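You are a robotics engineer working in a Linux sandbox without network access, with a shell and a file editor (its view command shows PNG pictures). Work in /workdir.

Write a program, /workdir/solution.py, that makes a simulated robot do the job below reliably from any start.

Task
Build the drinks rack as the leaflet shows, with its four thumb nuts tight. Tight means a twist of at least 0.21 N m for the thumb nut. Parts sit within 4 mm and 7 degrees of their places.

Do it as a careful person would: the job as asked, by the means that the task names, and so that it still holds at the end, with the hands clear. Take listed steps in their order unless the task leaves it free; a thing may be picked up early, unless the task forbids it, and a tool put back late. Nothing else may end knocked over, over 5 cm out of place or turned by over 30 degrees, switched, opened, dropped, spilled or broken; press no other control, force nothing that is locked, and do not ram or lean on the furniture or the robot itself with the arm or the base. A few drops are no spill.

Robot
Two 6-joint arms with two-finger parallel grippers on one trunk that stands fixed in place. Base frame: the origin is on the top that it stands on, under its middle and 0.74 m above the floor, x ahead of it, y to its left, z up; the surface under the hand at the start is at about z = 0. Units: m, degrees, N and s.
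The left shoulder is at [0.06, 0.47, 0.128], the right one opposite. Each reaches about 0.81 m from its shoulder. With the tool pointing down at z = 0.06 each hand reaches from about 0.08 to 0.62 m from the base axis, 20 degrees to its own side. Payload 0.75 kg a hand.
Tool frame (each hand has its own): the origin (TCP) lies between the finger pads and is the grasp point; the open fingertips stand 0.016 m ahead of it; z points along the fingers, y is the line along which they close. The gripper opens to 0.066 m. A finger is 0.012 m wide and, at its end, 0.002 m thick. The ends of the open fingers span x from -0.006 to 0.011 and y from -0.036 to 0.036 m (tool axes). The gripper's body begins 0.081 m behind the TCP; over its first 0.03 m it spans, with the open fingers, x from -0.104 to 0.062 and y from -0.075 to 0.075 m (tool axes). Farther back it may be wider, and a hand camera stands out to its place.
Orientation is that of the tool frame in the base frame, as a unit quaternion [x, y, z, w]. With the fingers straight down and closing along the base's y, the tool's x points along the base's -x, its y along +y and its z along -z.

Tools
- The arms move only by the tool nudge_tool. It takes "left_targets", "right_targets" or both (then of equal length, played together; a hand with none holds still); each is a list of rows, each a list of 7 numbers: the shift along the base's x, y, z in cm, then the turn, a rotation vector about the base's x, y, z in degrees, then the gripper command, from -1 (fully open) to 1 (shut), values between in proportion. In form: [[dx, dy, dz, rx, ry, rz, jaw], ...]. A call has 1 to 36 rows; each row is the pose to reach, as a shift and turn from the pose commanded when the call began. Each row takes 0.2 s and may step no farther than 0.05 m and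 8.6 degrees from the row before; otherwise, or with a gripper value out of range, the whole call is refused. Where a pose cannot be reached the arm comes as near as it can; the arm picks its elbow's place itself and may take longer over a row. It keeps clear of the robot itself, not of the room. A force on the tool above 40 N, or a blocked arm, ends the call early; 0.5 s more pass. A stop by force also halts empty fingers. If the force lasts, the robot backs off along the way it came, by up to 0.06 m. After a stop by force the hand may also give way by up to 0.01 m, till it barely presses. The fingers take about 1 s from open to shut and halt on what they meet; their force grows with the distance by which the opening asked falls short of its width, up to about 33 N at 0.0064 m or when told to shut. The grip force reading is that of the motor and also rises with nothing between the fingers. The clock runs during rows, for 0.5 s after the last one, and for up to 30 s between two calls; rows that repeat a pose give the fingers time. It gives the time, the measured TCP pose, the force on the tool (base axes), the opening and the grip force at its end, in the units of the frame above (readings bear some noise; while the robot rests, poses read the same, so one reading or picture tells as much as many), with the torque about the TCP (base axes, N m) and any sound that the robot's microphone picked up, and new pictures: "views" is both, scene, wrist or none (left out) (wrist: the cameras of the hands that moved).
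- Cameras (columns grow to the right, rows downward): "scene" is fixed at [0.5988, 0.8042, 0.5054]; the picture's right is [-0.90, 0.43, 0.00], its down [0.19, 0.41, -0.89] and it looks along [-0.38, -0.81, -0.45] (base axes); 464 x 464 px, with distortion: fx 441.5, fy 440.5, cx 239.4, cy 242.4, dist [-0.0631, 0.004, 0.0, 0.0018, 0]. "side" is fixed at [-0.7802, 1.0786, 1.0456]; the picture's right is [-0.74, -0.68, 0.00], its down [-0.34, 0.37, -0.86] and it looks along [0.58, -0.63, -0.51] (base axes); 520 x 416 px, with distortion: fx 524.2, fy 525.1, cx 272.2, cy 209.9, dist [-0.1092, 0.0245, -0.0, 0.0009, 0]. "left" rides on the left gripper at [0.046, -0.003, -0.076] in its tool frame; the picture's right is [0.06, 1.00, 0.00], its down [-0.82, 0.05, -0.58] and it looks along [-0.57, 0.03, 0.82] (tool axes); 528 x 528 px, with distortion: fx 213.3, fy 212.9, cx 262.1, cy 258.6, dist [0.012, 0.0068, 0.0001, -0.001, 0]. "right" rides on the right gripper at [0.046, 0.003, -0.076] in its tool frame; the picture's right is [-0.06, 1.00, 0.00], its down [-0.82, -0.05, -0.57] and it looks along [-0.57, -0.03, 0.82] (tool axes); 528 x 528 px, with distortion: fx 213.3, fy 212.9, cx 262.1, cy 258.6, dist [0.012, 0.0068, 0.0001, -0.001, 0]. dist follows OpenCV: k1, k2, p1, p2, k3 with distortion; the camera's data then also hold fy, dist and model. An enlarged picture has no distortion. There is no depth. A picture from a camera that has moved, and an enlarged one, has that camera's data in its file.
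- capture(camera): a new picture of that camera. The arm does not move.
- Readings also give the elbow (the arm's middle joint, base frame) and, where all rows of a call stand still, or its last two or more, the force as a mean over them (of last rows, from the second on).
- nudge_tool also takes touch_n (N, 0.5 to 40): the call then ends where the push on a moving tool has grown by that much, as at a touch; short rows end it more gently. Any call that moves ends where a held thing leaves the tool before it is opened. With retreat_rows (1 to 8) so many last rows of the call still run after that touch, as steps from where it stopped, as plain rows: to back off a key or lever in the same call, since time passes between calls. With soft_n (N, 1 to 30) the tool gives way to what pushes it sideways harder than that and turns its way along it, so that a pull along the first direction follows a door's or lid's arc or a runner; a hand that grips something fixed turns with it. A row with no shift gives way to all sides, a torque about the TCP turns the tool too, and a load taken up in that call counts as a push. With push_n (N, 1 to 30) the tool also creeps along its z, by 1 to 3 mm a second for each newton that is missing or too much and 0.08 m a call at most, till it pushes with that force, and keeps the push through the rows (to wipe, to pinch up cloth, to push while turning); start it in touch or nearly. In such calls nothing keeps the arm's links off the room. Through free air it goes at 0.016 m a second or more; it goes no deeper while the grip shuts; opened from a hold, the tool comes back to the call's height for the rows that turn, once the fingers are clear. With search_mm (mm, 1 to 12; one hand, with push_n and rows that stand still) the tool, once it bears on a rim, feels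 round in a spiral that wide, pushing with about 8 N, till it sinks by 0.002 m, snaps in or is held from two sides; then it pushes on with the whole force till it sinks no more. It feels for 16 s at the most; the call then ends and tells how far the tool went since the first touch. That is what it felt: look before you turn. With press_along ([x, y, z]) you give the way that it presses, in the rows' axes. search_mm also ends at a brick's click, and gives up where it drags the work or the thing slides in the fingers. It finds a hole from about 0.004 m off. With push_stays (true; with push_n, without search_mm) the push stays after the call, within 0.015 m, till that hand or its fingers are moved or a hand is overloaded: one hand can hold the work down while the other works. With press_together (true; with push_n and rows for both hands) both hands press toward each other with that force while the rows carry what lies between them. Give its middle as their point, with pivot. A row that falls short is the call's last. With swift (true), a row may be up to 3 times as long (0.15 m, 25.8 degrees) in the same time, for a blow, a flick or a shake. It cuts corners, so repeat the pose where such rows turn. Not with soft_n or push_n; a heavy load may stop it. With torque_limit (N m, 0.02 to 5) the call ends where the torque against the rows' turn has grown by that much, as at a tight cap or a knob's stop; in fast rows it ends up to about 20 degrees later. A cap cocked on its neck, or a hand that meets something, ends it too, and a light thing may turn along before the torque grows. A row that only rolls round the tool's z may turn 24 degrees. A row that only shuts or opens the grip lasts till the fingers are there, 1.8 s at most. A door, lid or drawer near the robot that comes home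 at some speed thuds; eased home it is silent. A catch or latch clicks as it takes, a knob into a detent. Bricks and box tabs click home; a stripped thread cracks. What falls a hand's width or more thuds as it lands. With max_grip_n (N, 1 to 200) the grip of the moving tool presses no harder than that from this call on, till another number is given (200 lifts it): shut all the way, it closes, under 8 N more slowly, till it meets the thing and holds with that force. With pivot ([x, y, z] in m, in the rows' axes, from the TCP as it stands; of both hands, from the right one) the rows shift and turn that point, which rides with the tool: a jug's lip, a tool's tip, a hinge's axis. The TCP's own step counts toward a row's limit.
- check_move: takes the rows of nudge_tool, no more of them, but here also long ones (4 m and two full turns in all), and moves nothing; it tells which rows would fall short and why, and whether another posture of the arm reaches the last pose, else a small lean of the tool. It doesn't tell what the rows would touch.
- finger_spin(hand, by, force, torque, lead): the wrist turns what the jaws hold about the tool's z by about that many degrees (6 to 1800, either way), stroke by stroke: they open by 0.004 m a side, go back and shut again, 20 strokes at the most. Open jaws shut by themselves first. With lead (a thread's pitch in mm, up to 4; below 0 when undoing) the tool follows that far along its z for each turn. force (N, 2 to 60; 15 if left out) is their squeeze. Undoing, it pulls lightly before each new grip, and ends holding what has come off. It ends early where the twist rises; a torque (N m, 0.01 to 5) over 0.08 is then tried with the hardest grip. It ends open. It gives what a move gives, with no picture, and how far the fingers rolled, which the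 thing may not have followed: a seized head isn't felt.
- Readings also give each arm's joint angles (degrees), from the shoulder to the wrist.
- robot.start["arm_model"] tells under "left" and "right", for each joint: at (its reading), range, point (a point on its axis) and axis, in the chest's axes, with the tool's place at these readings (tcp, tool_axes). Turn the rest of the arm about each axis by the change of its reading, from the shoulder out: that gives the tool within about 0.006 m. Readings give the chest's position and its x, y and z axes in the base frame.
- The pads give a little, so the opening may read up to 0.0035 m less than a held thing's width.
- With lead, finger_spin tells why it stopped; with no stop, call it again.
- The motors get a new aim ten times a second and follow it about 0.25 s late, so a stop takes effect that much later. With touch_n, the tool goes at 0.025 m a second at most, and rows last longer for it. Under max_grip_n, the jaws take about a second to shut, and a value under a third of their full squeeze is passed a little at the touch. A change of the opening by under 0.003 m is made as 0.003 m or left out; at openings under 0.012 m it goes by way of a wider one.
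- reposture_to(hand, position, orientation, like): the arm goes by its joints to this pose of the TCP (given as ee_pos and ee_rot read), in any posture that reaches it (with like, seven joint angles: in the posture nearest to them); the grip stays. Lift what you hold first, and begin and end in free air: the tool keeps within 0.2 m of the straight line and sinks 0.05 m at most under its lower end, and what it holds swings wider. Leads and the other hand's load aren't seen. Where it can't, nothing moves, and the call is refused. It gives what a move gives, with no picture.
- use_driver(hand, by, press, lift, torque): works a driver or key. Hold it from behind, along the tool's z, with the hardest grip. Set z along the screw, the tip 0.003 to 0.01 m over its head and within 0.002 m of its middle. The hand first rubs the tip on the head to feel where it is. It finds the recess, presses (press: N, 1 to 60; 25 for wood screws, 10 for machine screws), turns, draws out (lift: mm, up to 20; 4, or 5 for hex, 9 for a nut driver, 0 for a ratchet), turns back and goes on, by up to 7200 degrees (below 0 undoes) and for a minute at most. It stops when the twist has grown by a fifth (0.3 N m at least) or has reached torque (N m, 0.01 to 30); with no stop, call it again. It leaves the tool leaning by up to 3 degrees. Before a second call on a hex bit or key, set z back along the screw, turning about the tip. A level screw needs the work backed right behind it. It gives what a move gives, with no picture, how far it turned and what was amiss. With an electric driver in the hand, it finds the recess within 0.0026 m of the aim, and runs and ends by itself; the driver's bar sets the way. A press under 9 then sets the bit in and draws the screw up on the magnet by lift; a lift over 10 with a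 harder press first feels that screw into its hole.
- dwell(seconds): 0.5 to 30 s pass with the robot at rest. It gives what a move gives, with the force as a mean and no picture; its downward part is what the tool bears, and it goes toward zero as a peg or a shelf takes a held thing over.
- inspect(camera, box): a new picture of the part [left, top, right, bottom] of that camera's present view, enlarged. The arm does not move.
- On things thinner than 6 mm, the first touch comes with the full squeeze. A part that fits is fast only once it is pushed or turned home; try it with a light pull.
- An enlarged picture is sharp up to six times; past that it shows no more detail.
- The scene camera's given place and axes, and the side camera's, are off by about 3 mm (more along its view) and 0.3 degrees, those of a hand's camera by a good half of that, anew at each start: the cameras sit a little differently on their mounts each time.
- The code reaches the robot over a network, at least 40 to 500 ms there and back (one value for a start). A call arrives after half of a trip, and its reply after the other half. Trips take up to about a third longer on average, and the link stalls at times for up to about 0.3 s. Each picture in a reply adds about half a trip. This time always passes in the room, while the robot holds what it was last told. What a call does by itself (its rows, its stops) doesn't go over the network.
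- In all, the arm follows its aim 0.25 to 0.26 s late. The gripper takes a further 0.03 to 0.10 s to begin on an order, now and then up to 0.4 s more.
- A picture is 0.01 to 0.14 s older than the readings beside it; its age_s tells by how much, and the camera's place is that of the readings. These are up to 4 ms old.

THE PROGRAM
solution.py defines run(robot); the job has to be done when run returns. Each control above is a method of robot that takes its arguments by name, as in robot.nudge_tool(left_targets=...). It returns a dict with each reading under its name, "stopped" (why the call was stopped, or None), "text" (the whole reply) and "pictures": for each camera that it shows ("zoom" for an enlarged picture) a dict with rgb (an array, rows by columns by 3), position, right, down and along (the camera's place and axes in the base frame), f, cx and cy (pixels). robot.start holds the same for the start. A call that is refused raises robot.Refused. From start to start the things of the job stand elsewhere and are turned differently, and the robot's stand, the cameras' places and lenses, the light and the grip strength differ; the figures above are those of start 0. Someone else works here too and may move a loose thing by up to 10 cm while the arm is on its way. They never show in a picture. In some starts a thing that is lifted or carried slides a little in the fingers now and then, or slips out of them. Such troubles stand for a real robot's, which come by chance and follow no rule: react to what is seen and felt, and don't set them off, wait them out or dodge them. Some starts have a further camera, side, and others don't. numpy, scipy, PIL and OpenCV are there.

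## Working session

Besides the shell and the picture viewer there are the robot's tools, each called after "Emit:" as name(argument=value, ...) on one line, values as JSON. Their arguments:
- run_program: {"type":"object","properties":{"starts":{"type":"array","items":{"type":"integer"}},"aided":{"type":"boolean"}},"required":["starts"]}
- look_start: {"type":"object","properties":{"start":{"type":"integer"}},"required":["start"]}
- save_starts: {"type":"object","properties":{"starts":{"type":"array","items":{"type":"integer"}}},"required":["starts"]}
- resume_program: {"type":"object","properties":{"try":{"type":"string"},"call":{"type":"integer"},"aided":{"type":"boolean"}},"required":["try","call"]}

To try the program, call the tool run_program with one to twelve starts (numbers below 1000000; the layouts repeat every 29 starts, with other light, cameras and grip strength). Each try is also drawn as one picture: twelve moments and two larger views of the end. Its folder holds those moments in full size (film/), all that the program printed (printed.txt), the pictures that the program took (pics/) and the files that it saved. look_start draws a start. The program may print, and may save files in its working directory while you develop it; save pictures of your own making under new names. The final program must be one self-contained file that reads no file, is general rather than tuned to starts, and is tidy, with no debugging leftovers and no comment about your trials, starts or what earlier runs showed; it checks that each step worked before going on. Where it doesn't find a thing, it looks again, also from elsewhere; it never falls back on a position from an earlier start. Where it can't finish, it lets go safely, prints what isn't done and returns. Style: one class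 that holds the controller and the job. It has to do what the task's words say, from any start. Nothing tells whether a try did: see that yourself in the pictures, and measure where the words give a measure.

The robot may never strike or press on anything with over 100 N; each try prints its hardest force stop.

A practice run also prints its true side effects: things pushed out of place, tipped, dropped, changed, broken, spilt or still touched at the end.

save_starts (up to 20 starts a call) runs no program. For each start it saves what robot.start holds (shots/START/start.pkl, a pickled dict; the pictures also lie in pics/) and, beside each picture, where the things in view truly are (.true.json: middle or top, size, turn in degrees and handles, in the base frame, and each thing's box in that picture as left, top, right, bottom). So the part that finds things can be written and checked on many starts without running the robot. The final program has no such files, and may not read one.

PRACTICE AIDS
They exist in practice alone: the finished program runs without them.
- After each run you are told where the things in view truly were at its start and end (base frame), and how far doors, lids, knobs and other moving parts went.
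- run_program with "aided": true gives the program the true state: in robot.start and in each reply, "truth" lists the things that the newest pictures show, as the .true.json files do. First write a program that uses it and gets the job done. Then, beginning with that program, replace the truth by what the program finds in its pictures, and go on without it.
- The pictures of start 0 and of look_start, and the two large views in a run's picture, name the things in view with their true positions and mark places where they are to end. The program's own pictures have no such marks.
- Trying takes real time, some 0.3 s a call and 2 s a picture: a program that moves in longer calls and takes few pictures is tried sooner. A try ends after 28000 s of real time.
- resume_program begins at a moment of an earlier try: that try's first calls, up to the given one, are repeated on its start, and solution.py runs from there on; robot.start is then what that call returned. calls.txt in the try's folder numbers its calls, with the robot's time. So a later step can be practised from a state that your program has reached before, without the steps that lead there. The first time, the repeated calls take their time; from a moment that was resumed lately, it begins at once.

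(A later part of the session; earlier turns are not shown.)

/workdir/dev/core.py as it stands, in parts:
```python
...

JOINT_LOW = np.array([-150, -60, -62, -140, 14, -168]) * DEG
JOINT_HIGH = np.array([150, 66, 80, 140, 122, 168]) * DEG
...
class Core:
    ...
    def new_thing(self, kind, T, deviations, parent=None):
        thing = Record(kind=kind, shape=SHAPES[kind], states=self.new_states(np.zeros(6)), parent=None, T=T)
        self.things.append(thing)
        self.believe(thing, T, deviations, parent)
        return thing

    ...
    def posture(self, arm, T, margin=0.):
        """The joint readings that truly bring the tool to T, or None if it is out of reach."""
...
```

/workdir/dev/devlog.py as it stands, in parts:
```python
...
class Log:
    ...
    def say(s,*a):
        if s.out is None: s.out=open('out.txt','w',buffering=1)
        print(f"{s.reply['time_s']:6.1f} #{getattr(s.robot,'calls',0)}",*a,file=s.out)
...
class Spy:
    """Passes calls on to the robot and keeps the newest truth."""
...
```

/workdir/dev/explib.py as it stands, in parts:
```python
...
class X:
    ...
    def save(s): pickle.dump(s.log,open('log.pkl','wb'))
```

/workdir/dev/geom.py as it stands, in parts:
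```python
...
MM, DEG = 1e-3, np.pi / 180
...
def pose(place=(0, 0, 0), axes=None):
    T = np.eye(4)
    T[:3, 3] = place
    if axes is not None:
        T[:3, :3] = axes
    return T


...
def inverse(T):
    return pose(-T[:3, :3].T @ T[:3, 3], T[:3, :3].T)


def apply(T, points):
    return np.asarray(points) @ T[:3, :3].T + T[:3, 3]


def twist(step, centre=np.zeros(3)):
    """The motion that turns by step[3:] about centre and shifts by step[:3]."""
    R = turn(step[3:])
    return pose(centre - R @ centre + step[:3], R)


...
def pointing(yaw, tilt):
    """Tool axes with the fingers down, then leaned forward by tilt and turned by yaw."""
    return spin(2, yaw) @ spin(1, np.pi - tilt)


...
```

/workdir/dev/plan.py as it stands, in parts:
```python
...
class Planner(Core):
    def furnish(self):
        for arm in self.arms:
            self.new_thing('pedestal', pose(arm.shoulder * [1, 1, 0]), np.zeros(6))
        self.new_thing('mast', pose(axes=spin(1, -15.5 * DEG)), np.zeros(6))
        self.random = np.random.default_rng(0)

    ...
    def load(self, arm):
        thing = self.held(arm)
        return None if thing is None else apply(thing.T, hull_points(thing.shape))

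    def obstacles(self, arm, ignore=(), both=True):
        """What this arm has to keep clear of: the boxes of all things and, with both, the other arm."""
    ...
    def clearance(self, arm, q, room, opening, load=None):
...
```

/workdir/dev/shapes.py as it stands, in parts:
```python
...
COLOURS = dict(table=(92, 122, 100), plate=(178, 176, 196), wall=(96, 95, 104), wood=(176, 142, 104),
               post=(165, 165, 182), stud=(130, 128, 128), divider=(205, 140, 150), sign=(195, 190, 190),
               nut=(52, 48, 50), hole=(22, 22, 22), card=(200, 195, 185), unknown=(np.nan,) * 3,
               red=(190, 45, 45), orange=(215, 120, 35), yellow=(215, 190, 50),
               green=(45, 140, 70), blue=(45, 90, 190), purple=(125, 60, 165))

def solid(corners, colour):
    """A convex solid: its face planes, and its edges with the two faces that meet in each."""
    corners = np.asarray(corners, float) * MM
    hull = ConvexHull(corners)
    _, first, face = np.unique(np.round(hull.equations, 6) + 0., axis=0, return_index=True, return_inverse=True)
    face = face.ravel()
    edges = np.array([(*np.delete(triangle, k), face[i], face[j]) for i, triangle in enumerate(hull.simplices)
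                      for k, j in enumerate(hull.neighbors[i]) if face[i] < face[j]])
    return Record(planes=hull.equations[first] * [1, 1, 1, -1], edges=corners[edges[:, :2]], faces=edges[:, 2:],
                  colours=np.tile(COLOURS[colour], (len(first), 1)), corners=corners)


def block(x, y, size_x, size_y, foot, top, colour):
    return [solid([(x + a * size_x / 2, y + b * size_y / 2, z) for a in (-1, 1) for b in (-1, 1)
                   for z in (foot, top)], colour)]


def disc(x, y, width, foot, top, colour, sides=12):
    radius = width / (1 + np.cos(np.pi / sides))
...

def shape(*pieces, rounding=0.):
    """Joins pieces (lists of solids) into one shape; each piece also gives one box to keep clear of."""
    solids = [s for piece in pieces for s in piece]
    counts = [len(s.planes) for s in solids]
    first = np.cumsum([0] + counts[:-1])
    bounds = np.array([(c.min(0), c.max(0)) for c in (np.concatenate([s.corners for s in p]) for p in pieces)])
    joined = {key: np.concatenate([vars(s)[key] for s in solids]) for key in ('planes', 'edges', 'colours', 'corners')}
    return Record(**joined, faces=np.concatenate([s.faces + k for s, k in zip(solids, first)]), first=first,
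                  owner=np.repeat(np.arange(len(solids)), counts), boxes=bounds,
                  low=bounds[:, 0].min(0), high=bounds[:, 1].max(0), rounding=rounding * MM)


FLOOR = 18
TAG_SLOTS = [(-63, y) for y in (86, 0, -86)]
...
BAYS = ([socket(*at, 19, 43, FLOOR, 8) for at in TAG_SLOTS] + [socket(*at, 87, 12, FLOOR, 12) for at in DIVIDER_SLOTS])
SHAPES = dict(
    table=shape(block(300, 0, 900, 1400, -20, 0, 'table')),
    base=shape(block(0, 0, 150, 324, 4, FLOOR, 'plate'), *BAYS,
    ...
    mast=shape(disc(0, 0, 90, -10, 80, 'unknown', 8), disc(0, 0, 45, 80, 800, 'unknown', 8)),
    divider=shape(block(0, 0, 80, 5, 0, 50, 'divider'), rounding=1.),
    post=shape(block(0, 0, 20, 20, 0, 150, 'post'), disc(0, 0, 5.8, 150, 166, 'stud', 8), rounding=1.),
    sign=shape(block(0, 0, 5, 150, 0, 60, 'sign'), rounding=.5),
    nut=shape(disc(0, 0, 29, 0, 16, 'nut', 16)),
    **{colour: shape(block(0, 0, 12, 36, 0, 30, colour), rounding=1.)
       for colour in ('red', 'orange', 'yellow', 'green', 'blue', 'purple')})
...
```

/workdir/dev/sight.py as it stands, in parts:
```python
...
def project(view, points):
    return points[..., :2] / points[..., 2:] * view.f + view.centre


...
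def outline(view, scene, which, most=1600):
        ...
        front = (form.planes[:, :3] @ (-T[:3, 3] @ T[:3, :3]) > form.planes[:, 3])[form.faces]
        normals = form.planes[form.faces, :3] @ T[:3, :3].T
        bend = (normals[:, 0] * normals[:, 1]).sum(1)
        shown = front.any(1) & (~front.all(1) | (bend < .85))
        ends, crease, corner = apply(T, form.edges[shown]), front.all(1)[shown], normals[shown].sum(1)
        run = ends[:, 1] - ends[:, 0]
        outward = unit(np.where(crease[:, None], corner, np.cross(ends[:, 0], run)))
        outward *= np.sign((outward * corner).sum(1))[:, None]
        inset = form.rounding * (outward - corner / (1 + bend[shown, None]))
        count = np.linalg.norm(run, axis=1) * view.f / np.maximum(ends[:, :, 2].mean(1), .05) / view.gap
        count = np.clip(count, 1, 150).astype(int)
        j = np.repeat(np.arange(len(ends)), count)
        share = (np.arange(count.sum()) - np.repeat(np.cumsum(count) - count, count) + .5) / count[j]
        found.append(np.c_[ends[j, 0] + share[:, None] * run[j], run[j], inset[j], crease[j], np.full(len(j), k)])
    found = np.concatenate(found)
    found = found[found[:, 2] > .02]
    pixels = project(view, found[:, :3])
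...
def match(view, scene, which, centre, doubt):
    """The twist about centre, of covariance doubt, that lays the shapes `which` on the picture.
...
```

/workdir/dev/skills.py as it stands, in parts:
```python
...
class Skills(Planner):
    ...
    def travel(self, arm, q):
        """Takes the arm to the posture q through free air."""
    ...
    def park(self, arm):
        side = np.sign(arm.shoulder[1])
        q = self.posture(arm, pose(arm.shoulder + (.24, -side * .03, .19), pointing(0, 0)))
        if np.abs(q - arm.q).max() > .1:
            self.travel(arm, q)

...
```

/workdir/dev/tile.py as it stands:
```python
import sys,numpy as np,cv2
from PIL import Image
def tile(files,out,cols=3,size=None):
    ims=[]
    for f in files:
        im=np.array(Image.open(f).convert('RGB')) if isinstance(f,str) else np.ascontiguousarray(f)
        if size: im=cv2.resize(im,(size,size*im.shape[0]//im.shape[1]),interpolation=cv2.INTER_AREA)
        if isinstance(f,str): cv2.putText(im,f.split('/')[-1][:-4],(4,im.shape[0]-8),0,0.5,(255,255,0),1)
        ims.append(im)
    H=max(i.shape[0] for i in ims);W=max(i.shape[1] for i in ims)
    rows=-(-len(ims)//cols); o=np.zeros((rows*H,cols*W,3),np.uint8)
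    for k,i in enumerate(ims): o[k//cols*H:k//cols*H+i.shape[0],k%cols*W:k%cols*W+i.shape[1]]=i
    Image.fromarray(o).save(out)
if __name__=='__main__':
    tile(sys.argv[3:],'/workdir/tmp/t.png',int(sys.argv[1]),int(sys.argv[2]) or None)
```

```bash
cd /workdir; grep -v REPLY runs/015_start0/out.txt | tail -75; ls runs/015_start0/fit03*.jpg; python3 dev/tile.py 3 500 runs/015_start0/fit03[1-6].jpg
```

```text
 237.0 #179   pic30 right divider score 0.92 n 119 surprise 0.3 [ 0.34 -0.08 -0.06 -0.17 -0.14 -0.28] 
 237.0 #179   TRUTH divider est-true [-0.61 -0.03  0.06] yaw 0.3 tilt 0.3 0
 237.0 #179   placed True [-0.01  0.17  0.01 -0.29 -0.16  0.15]
 237.0 #179 PLAN post right tilt 40.0 0.02 2.9 False
 241.8 #181   pic31 right tray score 0.81 n 651 surprise 1.1 [ 0.39 -0.45 -0.68  0.06 -0.04 -0.  ] 
 241.8 #181   pic31 right post score 0.87 n 142 surprise 0.6 [ 0.12 -0.21 -0.41 -0.25 -0.03 -0.08] 
 241.8 #181   TRUTH post est-true [-0.53  0.22 -0.02] yaw 0.2 tilt 0.3 0
 244.4 #182   settle [ 0.1  -0.93 -0.15  0.15  0.36 -0.03]
 245.9 #183   settle [ 0.64  0.59  1.    0.04 -0.18  0.2 ]
 247.4 #184   gripped 0.0192 33.3 [ 1.64  0.51  1.3   0.04 -0.29  0.2 ]
 249.1 #186      true in hand [32.06  0.34 41.22] tilt 1 w 0.0192 z 100
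 250.4 #188      true in hand [31.81 -0.5  41.39] tilt 1 w 0.0192 z 120
 250.4 #188   lifted 0.0192 32.7
 258.1 #190      true in hand [32.14 -0.37 42.63] tilt 1 w 0.0192 z 129
 258.1 #191   pic32 right base score 0.86 n 108 surprise 2.0 [ 0.76  0.49 -0.89  0.07 -0.    0.19] 
 258.1 #192   pic33 right post score 0.89 n 109 surprise 0.8 [ 0.03  0.19  2.79  0.72 -0.01 -0.23] 
 258.1 #192   TRUTH post est-true [-1.37  0.59 15.37] yaw 0.5 tilt 0.9 1
 258.1 #192   in hand [ 0.11  0.01  2.3   0.09  1.01 -0.18] [0.85 0.39 0.67 0.17 0.58 1.18]
 260.1 #194      true in hand [32.63  0.04 41.86] tilt 0 w 0.0192 z 117
 260.1 #194   settle [ 0.72  1.2  -0.52  0.13 -0.39 -0.11]
 261.3 #196      true in hand [32.2  -0.02 41.86] tilt 1 w 0.0192 z 118
 261.3 #196   settle [ 0.06 -0.13  0.2   0.12  0.13 -0.11]
 263.0 #198      true in hand [33.25 -0.02 42.78] tilt 1 w 0.0192 z 107
 263.0 #198   entered [ 0.17  0.05 22.58  0.12  0.03  0.3 ] [1.0, 1.4, 1.0]
 265.6 #200      true in hand [33.12  0.57 40.57] tilt 0 w 0.0192 z 101
 265.6 #200   seated [ 2.2   4.36 14.89  0.91 -1.2   0.27] [2.6, 3.8, 13.7]
 265.6 #201   pic34 right post score 0.99 n 84 surprise 1.0 [ 0.24 -2.69 -0.54  2.91 -0.29  0.81] 
 265.6 #201   TRUTH post est-true [-0.95  0.36 12.81] yaw -0.1 tilt 2.0 0
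 268.1 #203      true in hand [32.17  0.24 41.  ] tilt 2 w 0.0192 z 133
 268.1 #204   pic35 right base score 0.93 n 46 surprise 0.8 [ 0.41  0.23 -0.12 -0.01  0.07  0.06] 
 268.1 #205   pic36 right post score 0.90 n 111 surprise 0.5 [-0.15 -0.07  0.59 -1.74  0.13 -0.27] 
 268.1 #205   TRUTH post est-true [-0.15 -0.42 12.73] yaw 0.3 tilt 1.6 2
 268.1 #205   in hand [ 2.01 -0.03  4.37 -0.16  2.17  0.34] [0.89 0.38 0.59 0.18 0.59 1.17]
 270.1 #207      true in hand [32.73  0.22 41.61] tilt 1 w 0.0192 z 125
 270.1 #207   settle [ 0.31 -1.19  4.56  0.33 -0.15  0.12]
 271.2 #209      true in hand [32.48 -0.19 41.4 ] tilt 1 w 0.0192 z 119
 271.2 #209   settle [ 0.5  -0.9  -1.77 -0.21  0.18  0.15]
 272.4 #211      true in hand [32.9   0.64 41.88] tilt 1 w 0.0192 z 118
 272.4 #211   settle [ 0.32 -1.02 -2.13 -0.31  0.18 -0.1 ]
 273.6 #213      true in hand [32.32  0.09 41.49] tilt 1 w 0.0192 z 118
 273.6 #213   settle [ 0.06 -1.15 -2.81 -0.28 -0.05  0.1 ]
 275.2 #215      true in hand [32.01  0.02 41.2 ] tilt 1 w 0.0192 z 112
 275.2 #215   entered [-0.14 -0.88 22.77 -0.03  0.06  0.14] [5.3, 5.3, -0.7]
 277.7 #217      true in hand [33.72  0.5  39.5 ] tilt 0 w 0.0192 z 101
 277.7 #217   seated [ 1.16  5.07 11.73  1.21 -0.61 -0.17] [1.0, 2.4, 13.8]
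 277.7 #218   pic37 right post score 0.93 n 90 surprise 0.6 [ 0.08  0.01 -1.37  2.91 -0.19  0.15] 
 277.7 #218   TRUTH post est-true [-0.81  0.52 12.34] yaw 0.0 tilt 1.7 0
 280.2 #220      true in hand [33.02  0.41 40.44] tilt 2 w 0.0192 z 135
 280.2 #221   pic38 right base score 0.80 n 30 surprise 0.6 [ 0.4   0.12  0.28 -0.03  0.04  0.05] REJECT
 280.2 #222   pic39 right post score 0.95 n 105 surprise 0.4 [-0.09 -0.74  0.82 -1.56  0.1  -0.09] 
 280.2 #222   TRUTH post est-true [-0.29 -0.   12.01] yaw 0.2 tilt 1.5 2
 280.2 #222   in hand [ 2.54 -0.04  4.87 -0.2   3.52  0.44] [0.88 0.38 0.6  0.18 0.58 1.16]
 282.3 #224      true in hand [33.31  0.47 40.57] tilt 1 w 0.0192 z 122
 282.3 #224   settle [ 0.1  -0.39  0.47  0.03  0.18  0.15]
 283.8 #226      true in hand [33.24  0.25 40.32] tilt 1 w 0.0192 z 112
 283.8 #226   entered [-0.07 -0.51 22.24 -0.17  0.14 -0.1 ] [6.6, 5.6, 0.2]
 286.4 #228      true in hand [33.49  0.25 39.45] tilt 0 w 0.0192 z 101
 286.4 #228   seated [ 1.19  3.41 10.81  0.74 -0.87  0.06] [-1.8, -0.4, 12.1]
 286.4 #229   pic40 right post score 0.97 n 87 surprise 0.6 [ 0.19  0.12 -1.03  2.27 -0.19  0.41] 
 286.4 #229   TRUTH post est-true [-1.28 -0.22 11.43] yaw 0.0 tilt 1.6 0
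 288.9 #231      true in hand [33.13  0.47 39.09] tilt 2 w 0.0192 z 136
 288.9 #231 Traceback (most recent call last):
  File "solution.py", line 29, in run
    for at in CORNERS: do('post',s.base,at)
                       ~~^^^^^^^^^^^^^^^^^^
  File "solution.py", line 25, in do
    s.install(th,parent,pose(np.r_[at,z]*MM))
    ~~~~~~~~~^^^^^^^^^^^^^^^^^^^^^^^^^^^^^^^^
  File "/workdir/dev/skills.py", line 151, in install
    return self.put(plan.arm, thing, plan.grip, parent, inverse(self.where(parent)) @ plan.place)
           ~~~~~~~~^^^^^^^^^^^^^^^^^^^^^^^^^^^^^^^^^^^^^^^^^^^^^^^^^^^^^^^^^^^^^^^^^^^^^^^^^^^^^^
  File "/workdir/dev/skills.py", line 124, in put
    raise Failed('does not go in')
plan.Failed: does not go in

runs/015_start0/fit030.jpg
runs/015_start0/fit031.jpg
runs/015_start0/fit032.jpg
runs/015_start0/fit033.jpg
runs/015_start0/fit034.jpg
runs/015_start0/fit035.jpg
runs/015_start0/fit036.jpg
runs/015_start0/fit037.jpg
runs/015_start0/fit038.jpg
runs/015_start0/fit039.jpg
```

View /workdir/tmp/t.png

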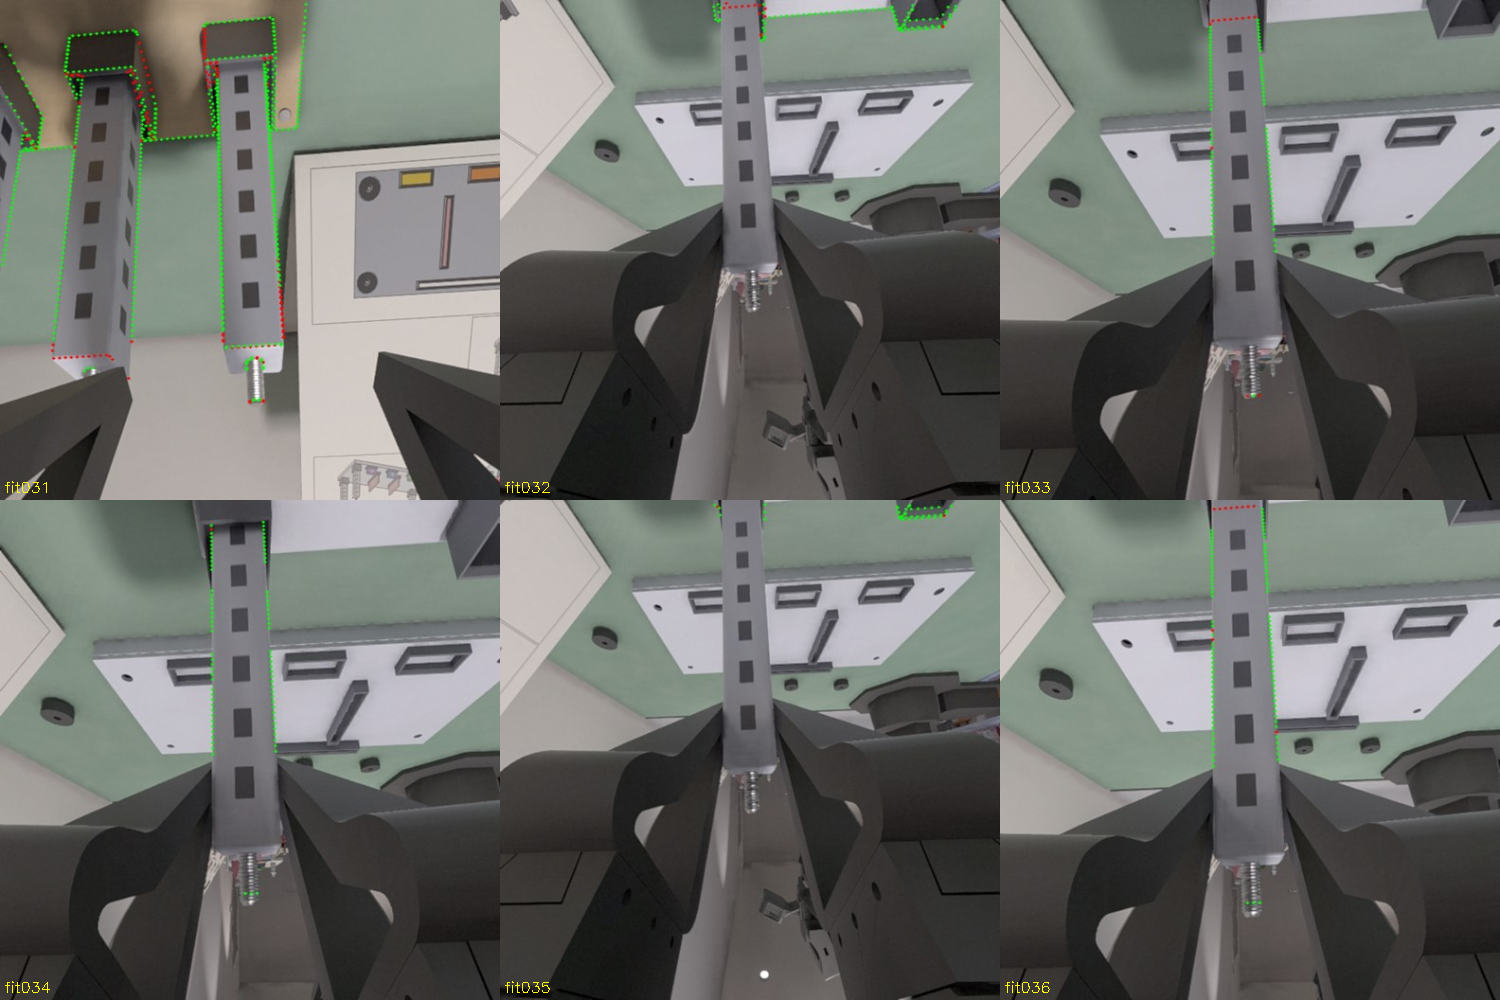

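View /workdir/start0/pics/000_scene.png

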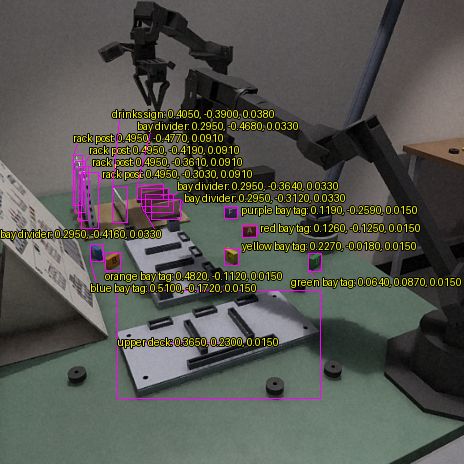

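```bash
cd /workdir/dev; cat > /tmp/m.py <<'E'
import sys; sys.path.insert(0,'/workdir/dev')
from devlog import *
st=pickle.load(open('/workdir/shots/0/start.pkl','rb'))
print(st['arm_model']['left']['range'], st['arm_model']['left']['at'])
view,scene,which,centre,doubt=pickle.load(open('/workdir/runs/015_start0/fit031_post.pkl','rb'))
view.image=cv2.GaussianBlur(view.rgb.astype(np.float32),(0,0),.6)+8
fit=match(view,scene,which,centre,doubt)
T=twist(fit.step,centre)@scene[which[0]][1]
eye=inverse(T)[:3,3]; print(eye)
ax=np.argmax(abs(eye[:2])); sg=np.sign(eye[ax])
a,z=np.meshgrid(np.arange(-15,15,.125),np.arange(170,0,-.125))
P=np.zeros(a.shape+(3,)); P[...,ax]=sg*10; P[...,1-ax]=a; P[...,2]=z
uv=project(view,apply(T,P*MM)).astype(np.float32)
im=cv2.remap(view.rgb,uv[...,0],uv[...,1],cv2.INTER_LINEAR)
g=im.mean(2); col=g[:,112:128].mean(1); side=g[:,70:80].mean(1); d=(col/side<.78).astype(int)
print(z[1:,0][np.diff(d)!=0])
for zz in (130,110,90):
    r=g[int((170-zz)*8)]; print(zz,a[0,1:][np.diff((r<.78*r[70:80].mean()).astype(int))!=0], im[int((170-zz)*8),120], im[int((170-zz)*8),75])
Image.fromarray(np.ascontiguousarray(im.transpose(1,0,2))).save('/workdir/tmp/t.png')
E
python3 /tmp/m.py
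```

```text
[[-175.0, 175.0], [-104.0, 70.0], [0.0, 0.0], [2.0, 178.0], [-175.0, 175.0], [-105.0, 126.0], [-175.0, 175.0]] [63.66, 37.23, 0.0, 37.04, 0.12, 107.06, 63.22]
[-0.12  0.    0.21]
[169.   135.88 125.75 115.88 105.75  95.88  85.62  75.88  65.5   55.75  45.38  35.75  25.  ]
130 [-3.12  2.62  9.88] [38 36 36] [ 97  97 101]
110 [-3.12  2.75  9.88] [41 38 37] [105 102 107]
90 [-9.62 -9.12 -3.    2.88 13.38] [44 39 37] [110 108 112]
```

View /workdir/tmp/t.png

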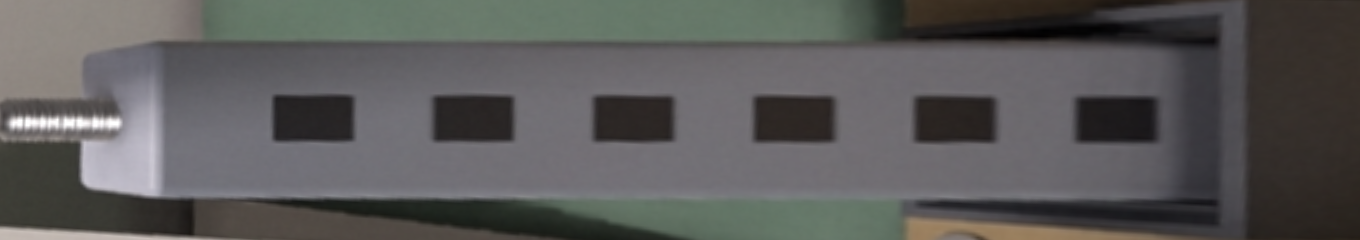

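```bash
cd /workdir/dev; python3 - <<'E'
import re
s=open('shapes.py').read()
s=s.replace('''def solid(corners, colour):''','''def solid(corners, colour, rounding=0.):''')
s=s.replace('''colours=np.tile(COLOURS[colour], (len(first), 1)), corners=corners)''','''colours=np.tile(COLOURS[colour], (len(first), 1)), corners=corners,
                  rounding=np.full(len(edges), rounding * MM))''')
s=s.replace('''def block(x, y, size_x, size_y, foot, top, colour):''','''def block(x, y, size_x, size_y, foot, top, colour, rounding=0.):''')
s=s.replace('''for z in (foot, top)], colour)]


def disc''','''for z in (foot, top)], colour, rounding)]


def disc''')
s=s.replace("def shape(*pieces, rounding=0.):","def shape(*pieces):")
s=s.replace('''    joined = {key: np.concatenate([vars(s)[key] for s in solids]) for key in ('planes', 'edges', 'colours', 'corners')}''','''    joined = {key: np.concatenate([vars(s)[key] for s in solids])
              for key in ('planes', 'edges', 'colours', 'corners', 'rounding')}''')
s=s.replace(", rounding=rounding * MM)\n\n\nFLOOR",")\n\n\nFLOOR")
s=s.replace("divider=shape(block(0, 0, 80, 5, 0, 50, 'divider'), rounding=1.),","divider=shape(block(0, 0, 80, 5, 0, 50, 'divider', 1)),")
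s=s.replace("post=shape(block(0, 0, 20, 20, 0, 150, 'post'), disc(0, 0, 5.8, 150, 166, 'stud', 8), rounding=1.),","post=shape(block(0, 0, 20, 20, 0, 150, 'post', 1) + POST_MARKS, disc(0, 0, 5.8, 150, 166, 'stud', 8)),")
s=s.replace("sign=shape(block(0, 0, 5, 150, 0, 60, 'sign'), rounding=.5),","sign=shape(block(0, 0, 5, 150, 0, 60, 'sign', .5)),")
s=s.replace("0, 30, colour), rounding=1.)","0, 30, colour, 1))")
s=s.replace("SHAPES = dict(\n","POST_MARKS = [block(0, 0, *size, z, z + 10, 'nut')[0] for z in range(25, 126, 20) for size in ((20.2, 6), (6, 20.2))]\nSHAPES = dict(\n    clutter=shape(block(400, 0, 500, 1100, 0, 190, 'unknown')),\n")
open('shapes.py','w').write(s)
s=open('sight.py').read()
s=s.replace("inset = form.rounding * (","inset = form.rounding[shown, None] * (")
open('sight.py','w').write(s)
s=open('core.py').read()
s=s.replace("JOINT_LOW = np.array([-150, -60, -62,","JOINT_LOW = np.array([-150, -60, -69,")
open('core.py','w').write(s)
E
python3 - <<'E'
import pickle,numpy as np
for k in range(29):
    s=pickle.load(open(f'/workdir/shots/{k}/start.pkl','rb'))
    print(k,s['left_ee_pos'],s['right_ee_pos'],np.round(s['pictures']['scene']['position'],2),list(s['pictures']))
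E
cat > /workdir/solution.py <<'E'
import sys,os; os.environ['OMP_NUM_THREADS']='1'; sys.path.insert(0,'/workdir/dev')
from devlog import *
from skills import *
import traceback
VIEWS=(((.30,.44,.318),0,0),((.30,.20,.29),-50,20),((.25,.06,.27),0,15),((.36,.12,.26),-90,10),((.42,.24,.27),-15,20),((.24,.16,.27),-140,10))
class X(Log,Skills):
    pass
def run(robot):
    s=X(Spy(robot)); L,R=s.arms; s.furnish(); s.new_thing('clutter',np.eye(4),np.zeros(6))
    for arm in s.arms: arm.lost=True
    kept=[]
    try:
        s.park(L); s.park(R)
        for arm,m in((L,1),(R,-1)):
            for p,yaw,tilt in VIEWS:
                q=s.posture(arm,pose(np.array(p)*[1,m,1],pointing(m*yaw*DEG,tilt*DEG)))
                if q is None: s.say('unreachable',p); continue
                s.travel(arm,q)
                r=s.robot.inspect(camera=arm.name,box=[0,0,528,528]); 
                kept.append(dict(arm=arm.name,pic=r['pictures']['zoom'],truth=r.get('truth'),q=[a.q.copy() for a in s.arms]))
            s.park(arm)
    except Exception: s.say(traceback.format_exc())
    pickle.dump((robot.start,kept),open('kept.pkl','wb'))
E
cd /workdir/dev; python3 - <<'E'
from skills import *
import pickle
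class R: pass
r=R(); r.start=pickle.load(open('/workdir/shots/0/start.pkl','rb')); s=Skills(r); s.furnish(); s.new_thing('clutter',np.eye(4),np.zeros(6))
for a in s.arms: a.q=s.posture(a,pose(a.shoulder + (.24, -np.sign(a.shoulder[1]) * .03, .19), pointing(0, 0)))
VIEWS=(((.30,.44,.318),0,0),((.30,.20,.29),-50,20),((.25,.06,.27),0,15),((.36,.12,.26),-90,10),((.42,.24,.27),-15,20),((.24,.16,.27),-140,10))
for p,yaw,tilt in VIEWS:
    q=s.posture(s.left,pose(p,pointing(yaw*DEG,tilt*DEG))); print(None if q is None else (np.round(q/DEG),s.clearance(s.left,q,s.obstacles(s.left),.066)))
E
```

```text
0 [0.2875, 0.0101, 0.2124] [0.3155, -0.2748, 0.3355] [0.6  0.8  0.51] ['scene', 'right', 'left', 'side']
1 [0.3461, 0.0648, 0.2129] [0.2965, -0.1923, 0.2984] [-0.68  1.23  0.79] ['scene', 'right', 'left', 'side']
2 [0.3268, 0.1333, 0.2136] [0.2651, -0.114, 0.2732] [0.19 0.95 0.45] ['scene', 'right', 'left', 'side']
3 [0.3352, 0.108, 0.2137] [0.3649, -0.2017, 0.2142] [0.25 1.   0.36] ['scene', 'right', 'left', 'side']
4 [0.3257, 0.1368, 0.2143] [0.2731, -0.0887, 0.2138] [0.54 0.87 0.52] ['scene', 'right', 'left', 'side']
5 [0.3378, 0.1009, 0.2126] [0.3945, -0.4702, 0.2067] [0.35 1.26 0.41] ['scene', 'right', 'left', 'side']
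6 [0.3479, 0.0575, 0.2125] [0.395, -0.4714, 0.2055] [-0.22  0.79  0.54] ['scene', 'right', 'left', 'side']
7 [0.3195, 0.1492, 0.2139] [0.3119, -0.1642, 0.2525] [0.56 1.64 0.85] ['scene', 'right', 'left', 'side']
8 [0.4345, 0.3359, 0.2144] [0.3456, -0.0619, 0.2123] [0.2  0.97 0.57] ['scene', 'right', 'left', 'side']
9 [0.3182, 0.2719, 0.2877] [0.2825, -0.0505, 0.2523] [-0.32  0.68  0.56] ['scene', 'right', 'left', 'side']
10 [0.334, 0.1122, 0.2134] [0.3136, -0.1626, 0.2522] [0.24 1.02 0.55] ['scene', 'right', 'left', 'side']
11 [0.3423, 0.0854, 0.2126] [0.3832, -0.3491, 0.2449] [0.41 0.9  0.45] ['scene', 'right', 'left', 'side']
12 [0.3356, 0.1089, 0.2378] [0.3313, -0.1188, 0.2137] [0.49 0.9  0.41] ['scene', 'right', 'left', 'side']
13 [0.3137, 0.1638, 0.2796] [0.3132, -0.1619, 0.2143] [-0.68  1.4   0.74] ['scene', 'right', 'left', 'side']
14 [0.2752, 0.0893, 0.2723] [0.3525, -0.2237, 0.2143] [-0.27  0.77  0.38] ['scene', 'right', 'left', 'side']
15 [0.3503, 0.0349, 0.2117] [0.386, -0.3062, 0.2147] [-0.38  0.72  0.36] ['scene', 'right', 'left', 'side']
16 [0.3714, 0.1904, 0.2137] [0.3276, -0.1299, 0.255] [-0.1  -0.    0.65] ['scene', 'right', 'left', 'side']
17 [0.3393, 0.0947, 0.2128] [0.3407, -0.3002, 0.2419] [0.62 0.86 0.53] ['scene', 'right', 'left', 'side']
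18 [0.3442, 0.0769, 0.245] [0.3871, -0.3297, 0.2152] [-0.56  1.46  0.68] ['scene', 'right', 'left', 'side']
19 [0.3483, 0.0547, 0.2124] [0.3499, -0.227, 0.2152] [0.12 0.91 0.37] ['scene', 'right', 'left', 'side']
20 [0.344, 0.076, 0.2127] [0.2964, -0.1938, 0.2719] [-0.61  1.49  0.57] ['scene', 'right', 'left', 'side']
21 [0.343, 0.0809, 0.2128] [0.3237, -0.1379, 0.2143] [ 0.41 -0.1   1.16] ['scene', 'right', 'left', 'side']
22 [0.2865, 0.0181, 0.2122] [0.3118, -0.3509, 0.2407] [-0.45  0.68  0.47] ['scene', 'right', 'left', 'side']
23 [0.3325, 0.1168, 0.2132] [0.3815, -0.2288, 0.2145] [0.16 1.24 0.66] ['scene', 'right', 'left', 'side']
24 [0.3337, 0.1141, 0.2364] [0.33, -0.1221, 0.2132] [-0.1  -0.    0.65] ['scene', 'right', 'left', 'side']
25 [0.3328, 0.1158, 0.2131] [0.3032, -0.1818, 0.2921] [0.2  0.98 0.43] ['scene', 'right', 'left', 'side']
26 [0.3113, 0.1672, 0.2375] [0.3385, -0.0936, 0.2133] [0.25 0.92 0.34] ['scene', 'right', 'left', 'side']
27 [0.3028, 0.1837, 0.2742] [0.3224, -0.1445, 0.2641] [0.07 1.   0.43] ['scene', 'right', 'left', 'side']
28 [0.3442, 0.0781, 0.2414] [0.4046, -0.3511, 0.2422] [-1.    1.15  0.76] ['scene', 'right', 'left', 'side']
(array([ -7., -20.,   3.,   0., 107.,  -7.]), 0.05)
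(array([-48., -12.,   4.,  -1.,  78.,   2.]), 0.05)
(array([-71.,  16., -28.,  14.,  97., -69.]), 0.05)
(array([-46.,  16., -27.,  -7.,  94.,  43.]), 0.05)
(array([-36.,   1.,  -7.,   7.,  77., -21.]), 0.05)
(array([-54.,  -1.,  -7., -10.,  96.,  84.]), 0.05)
```

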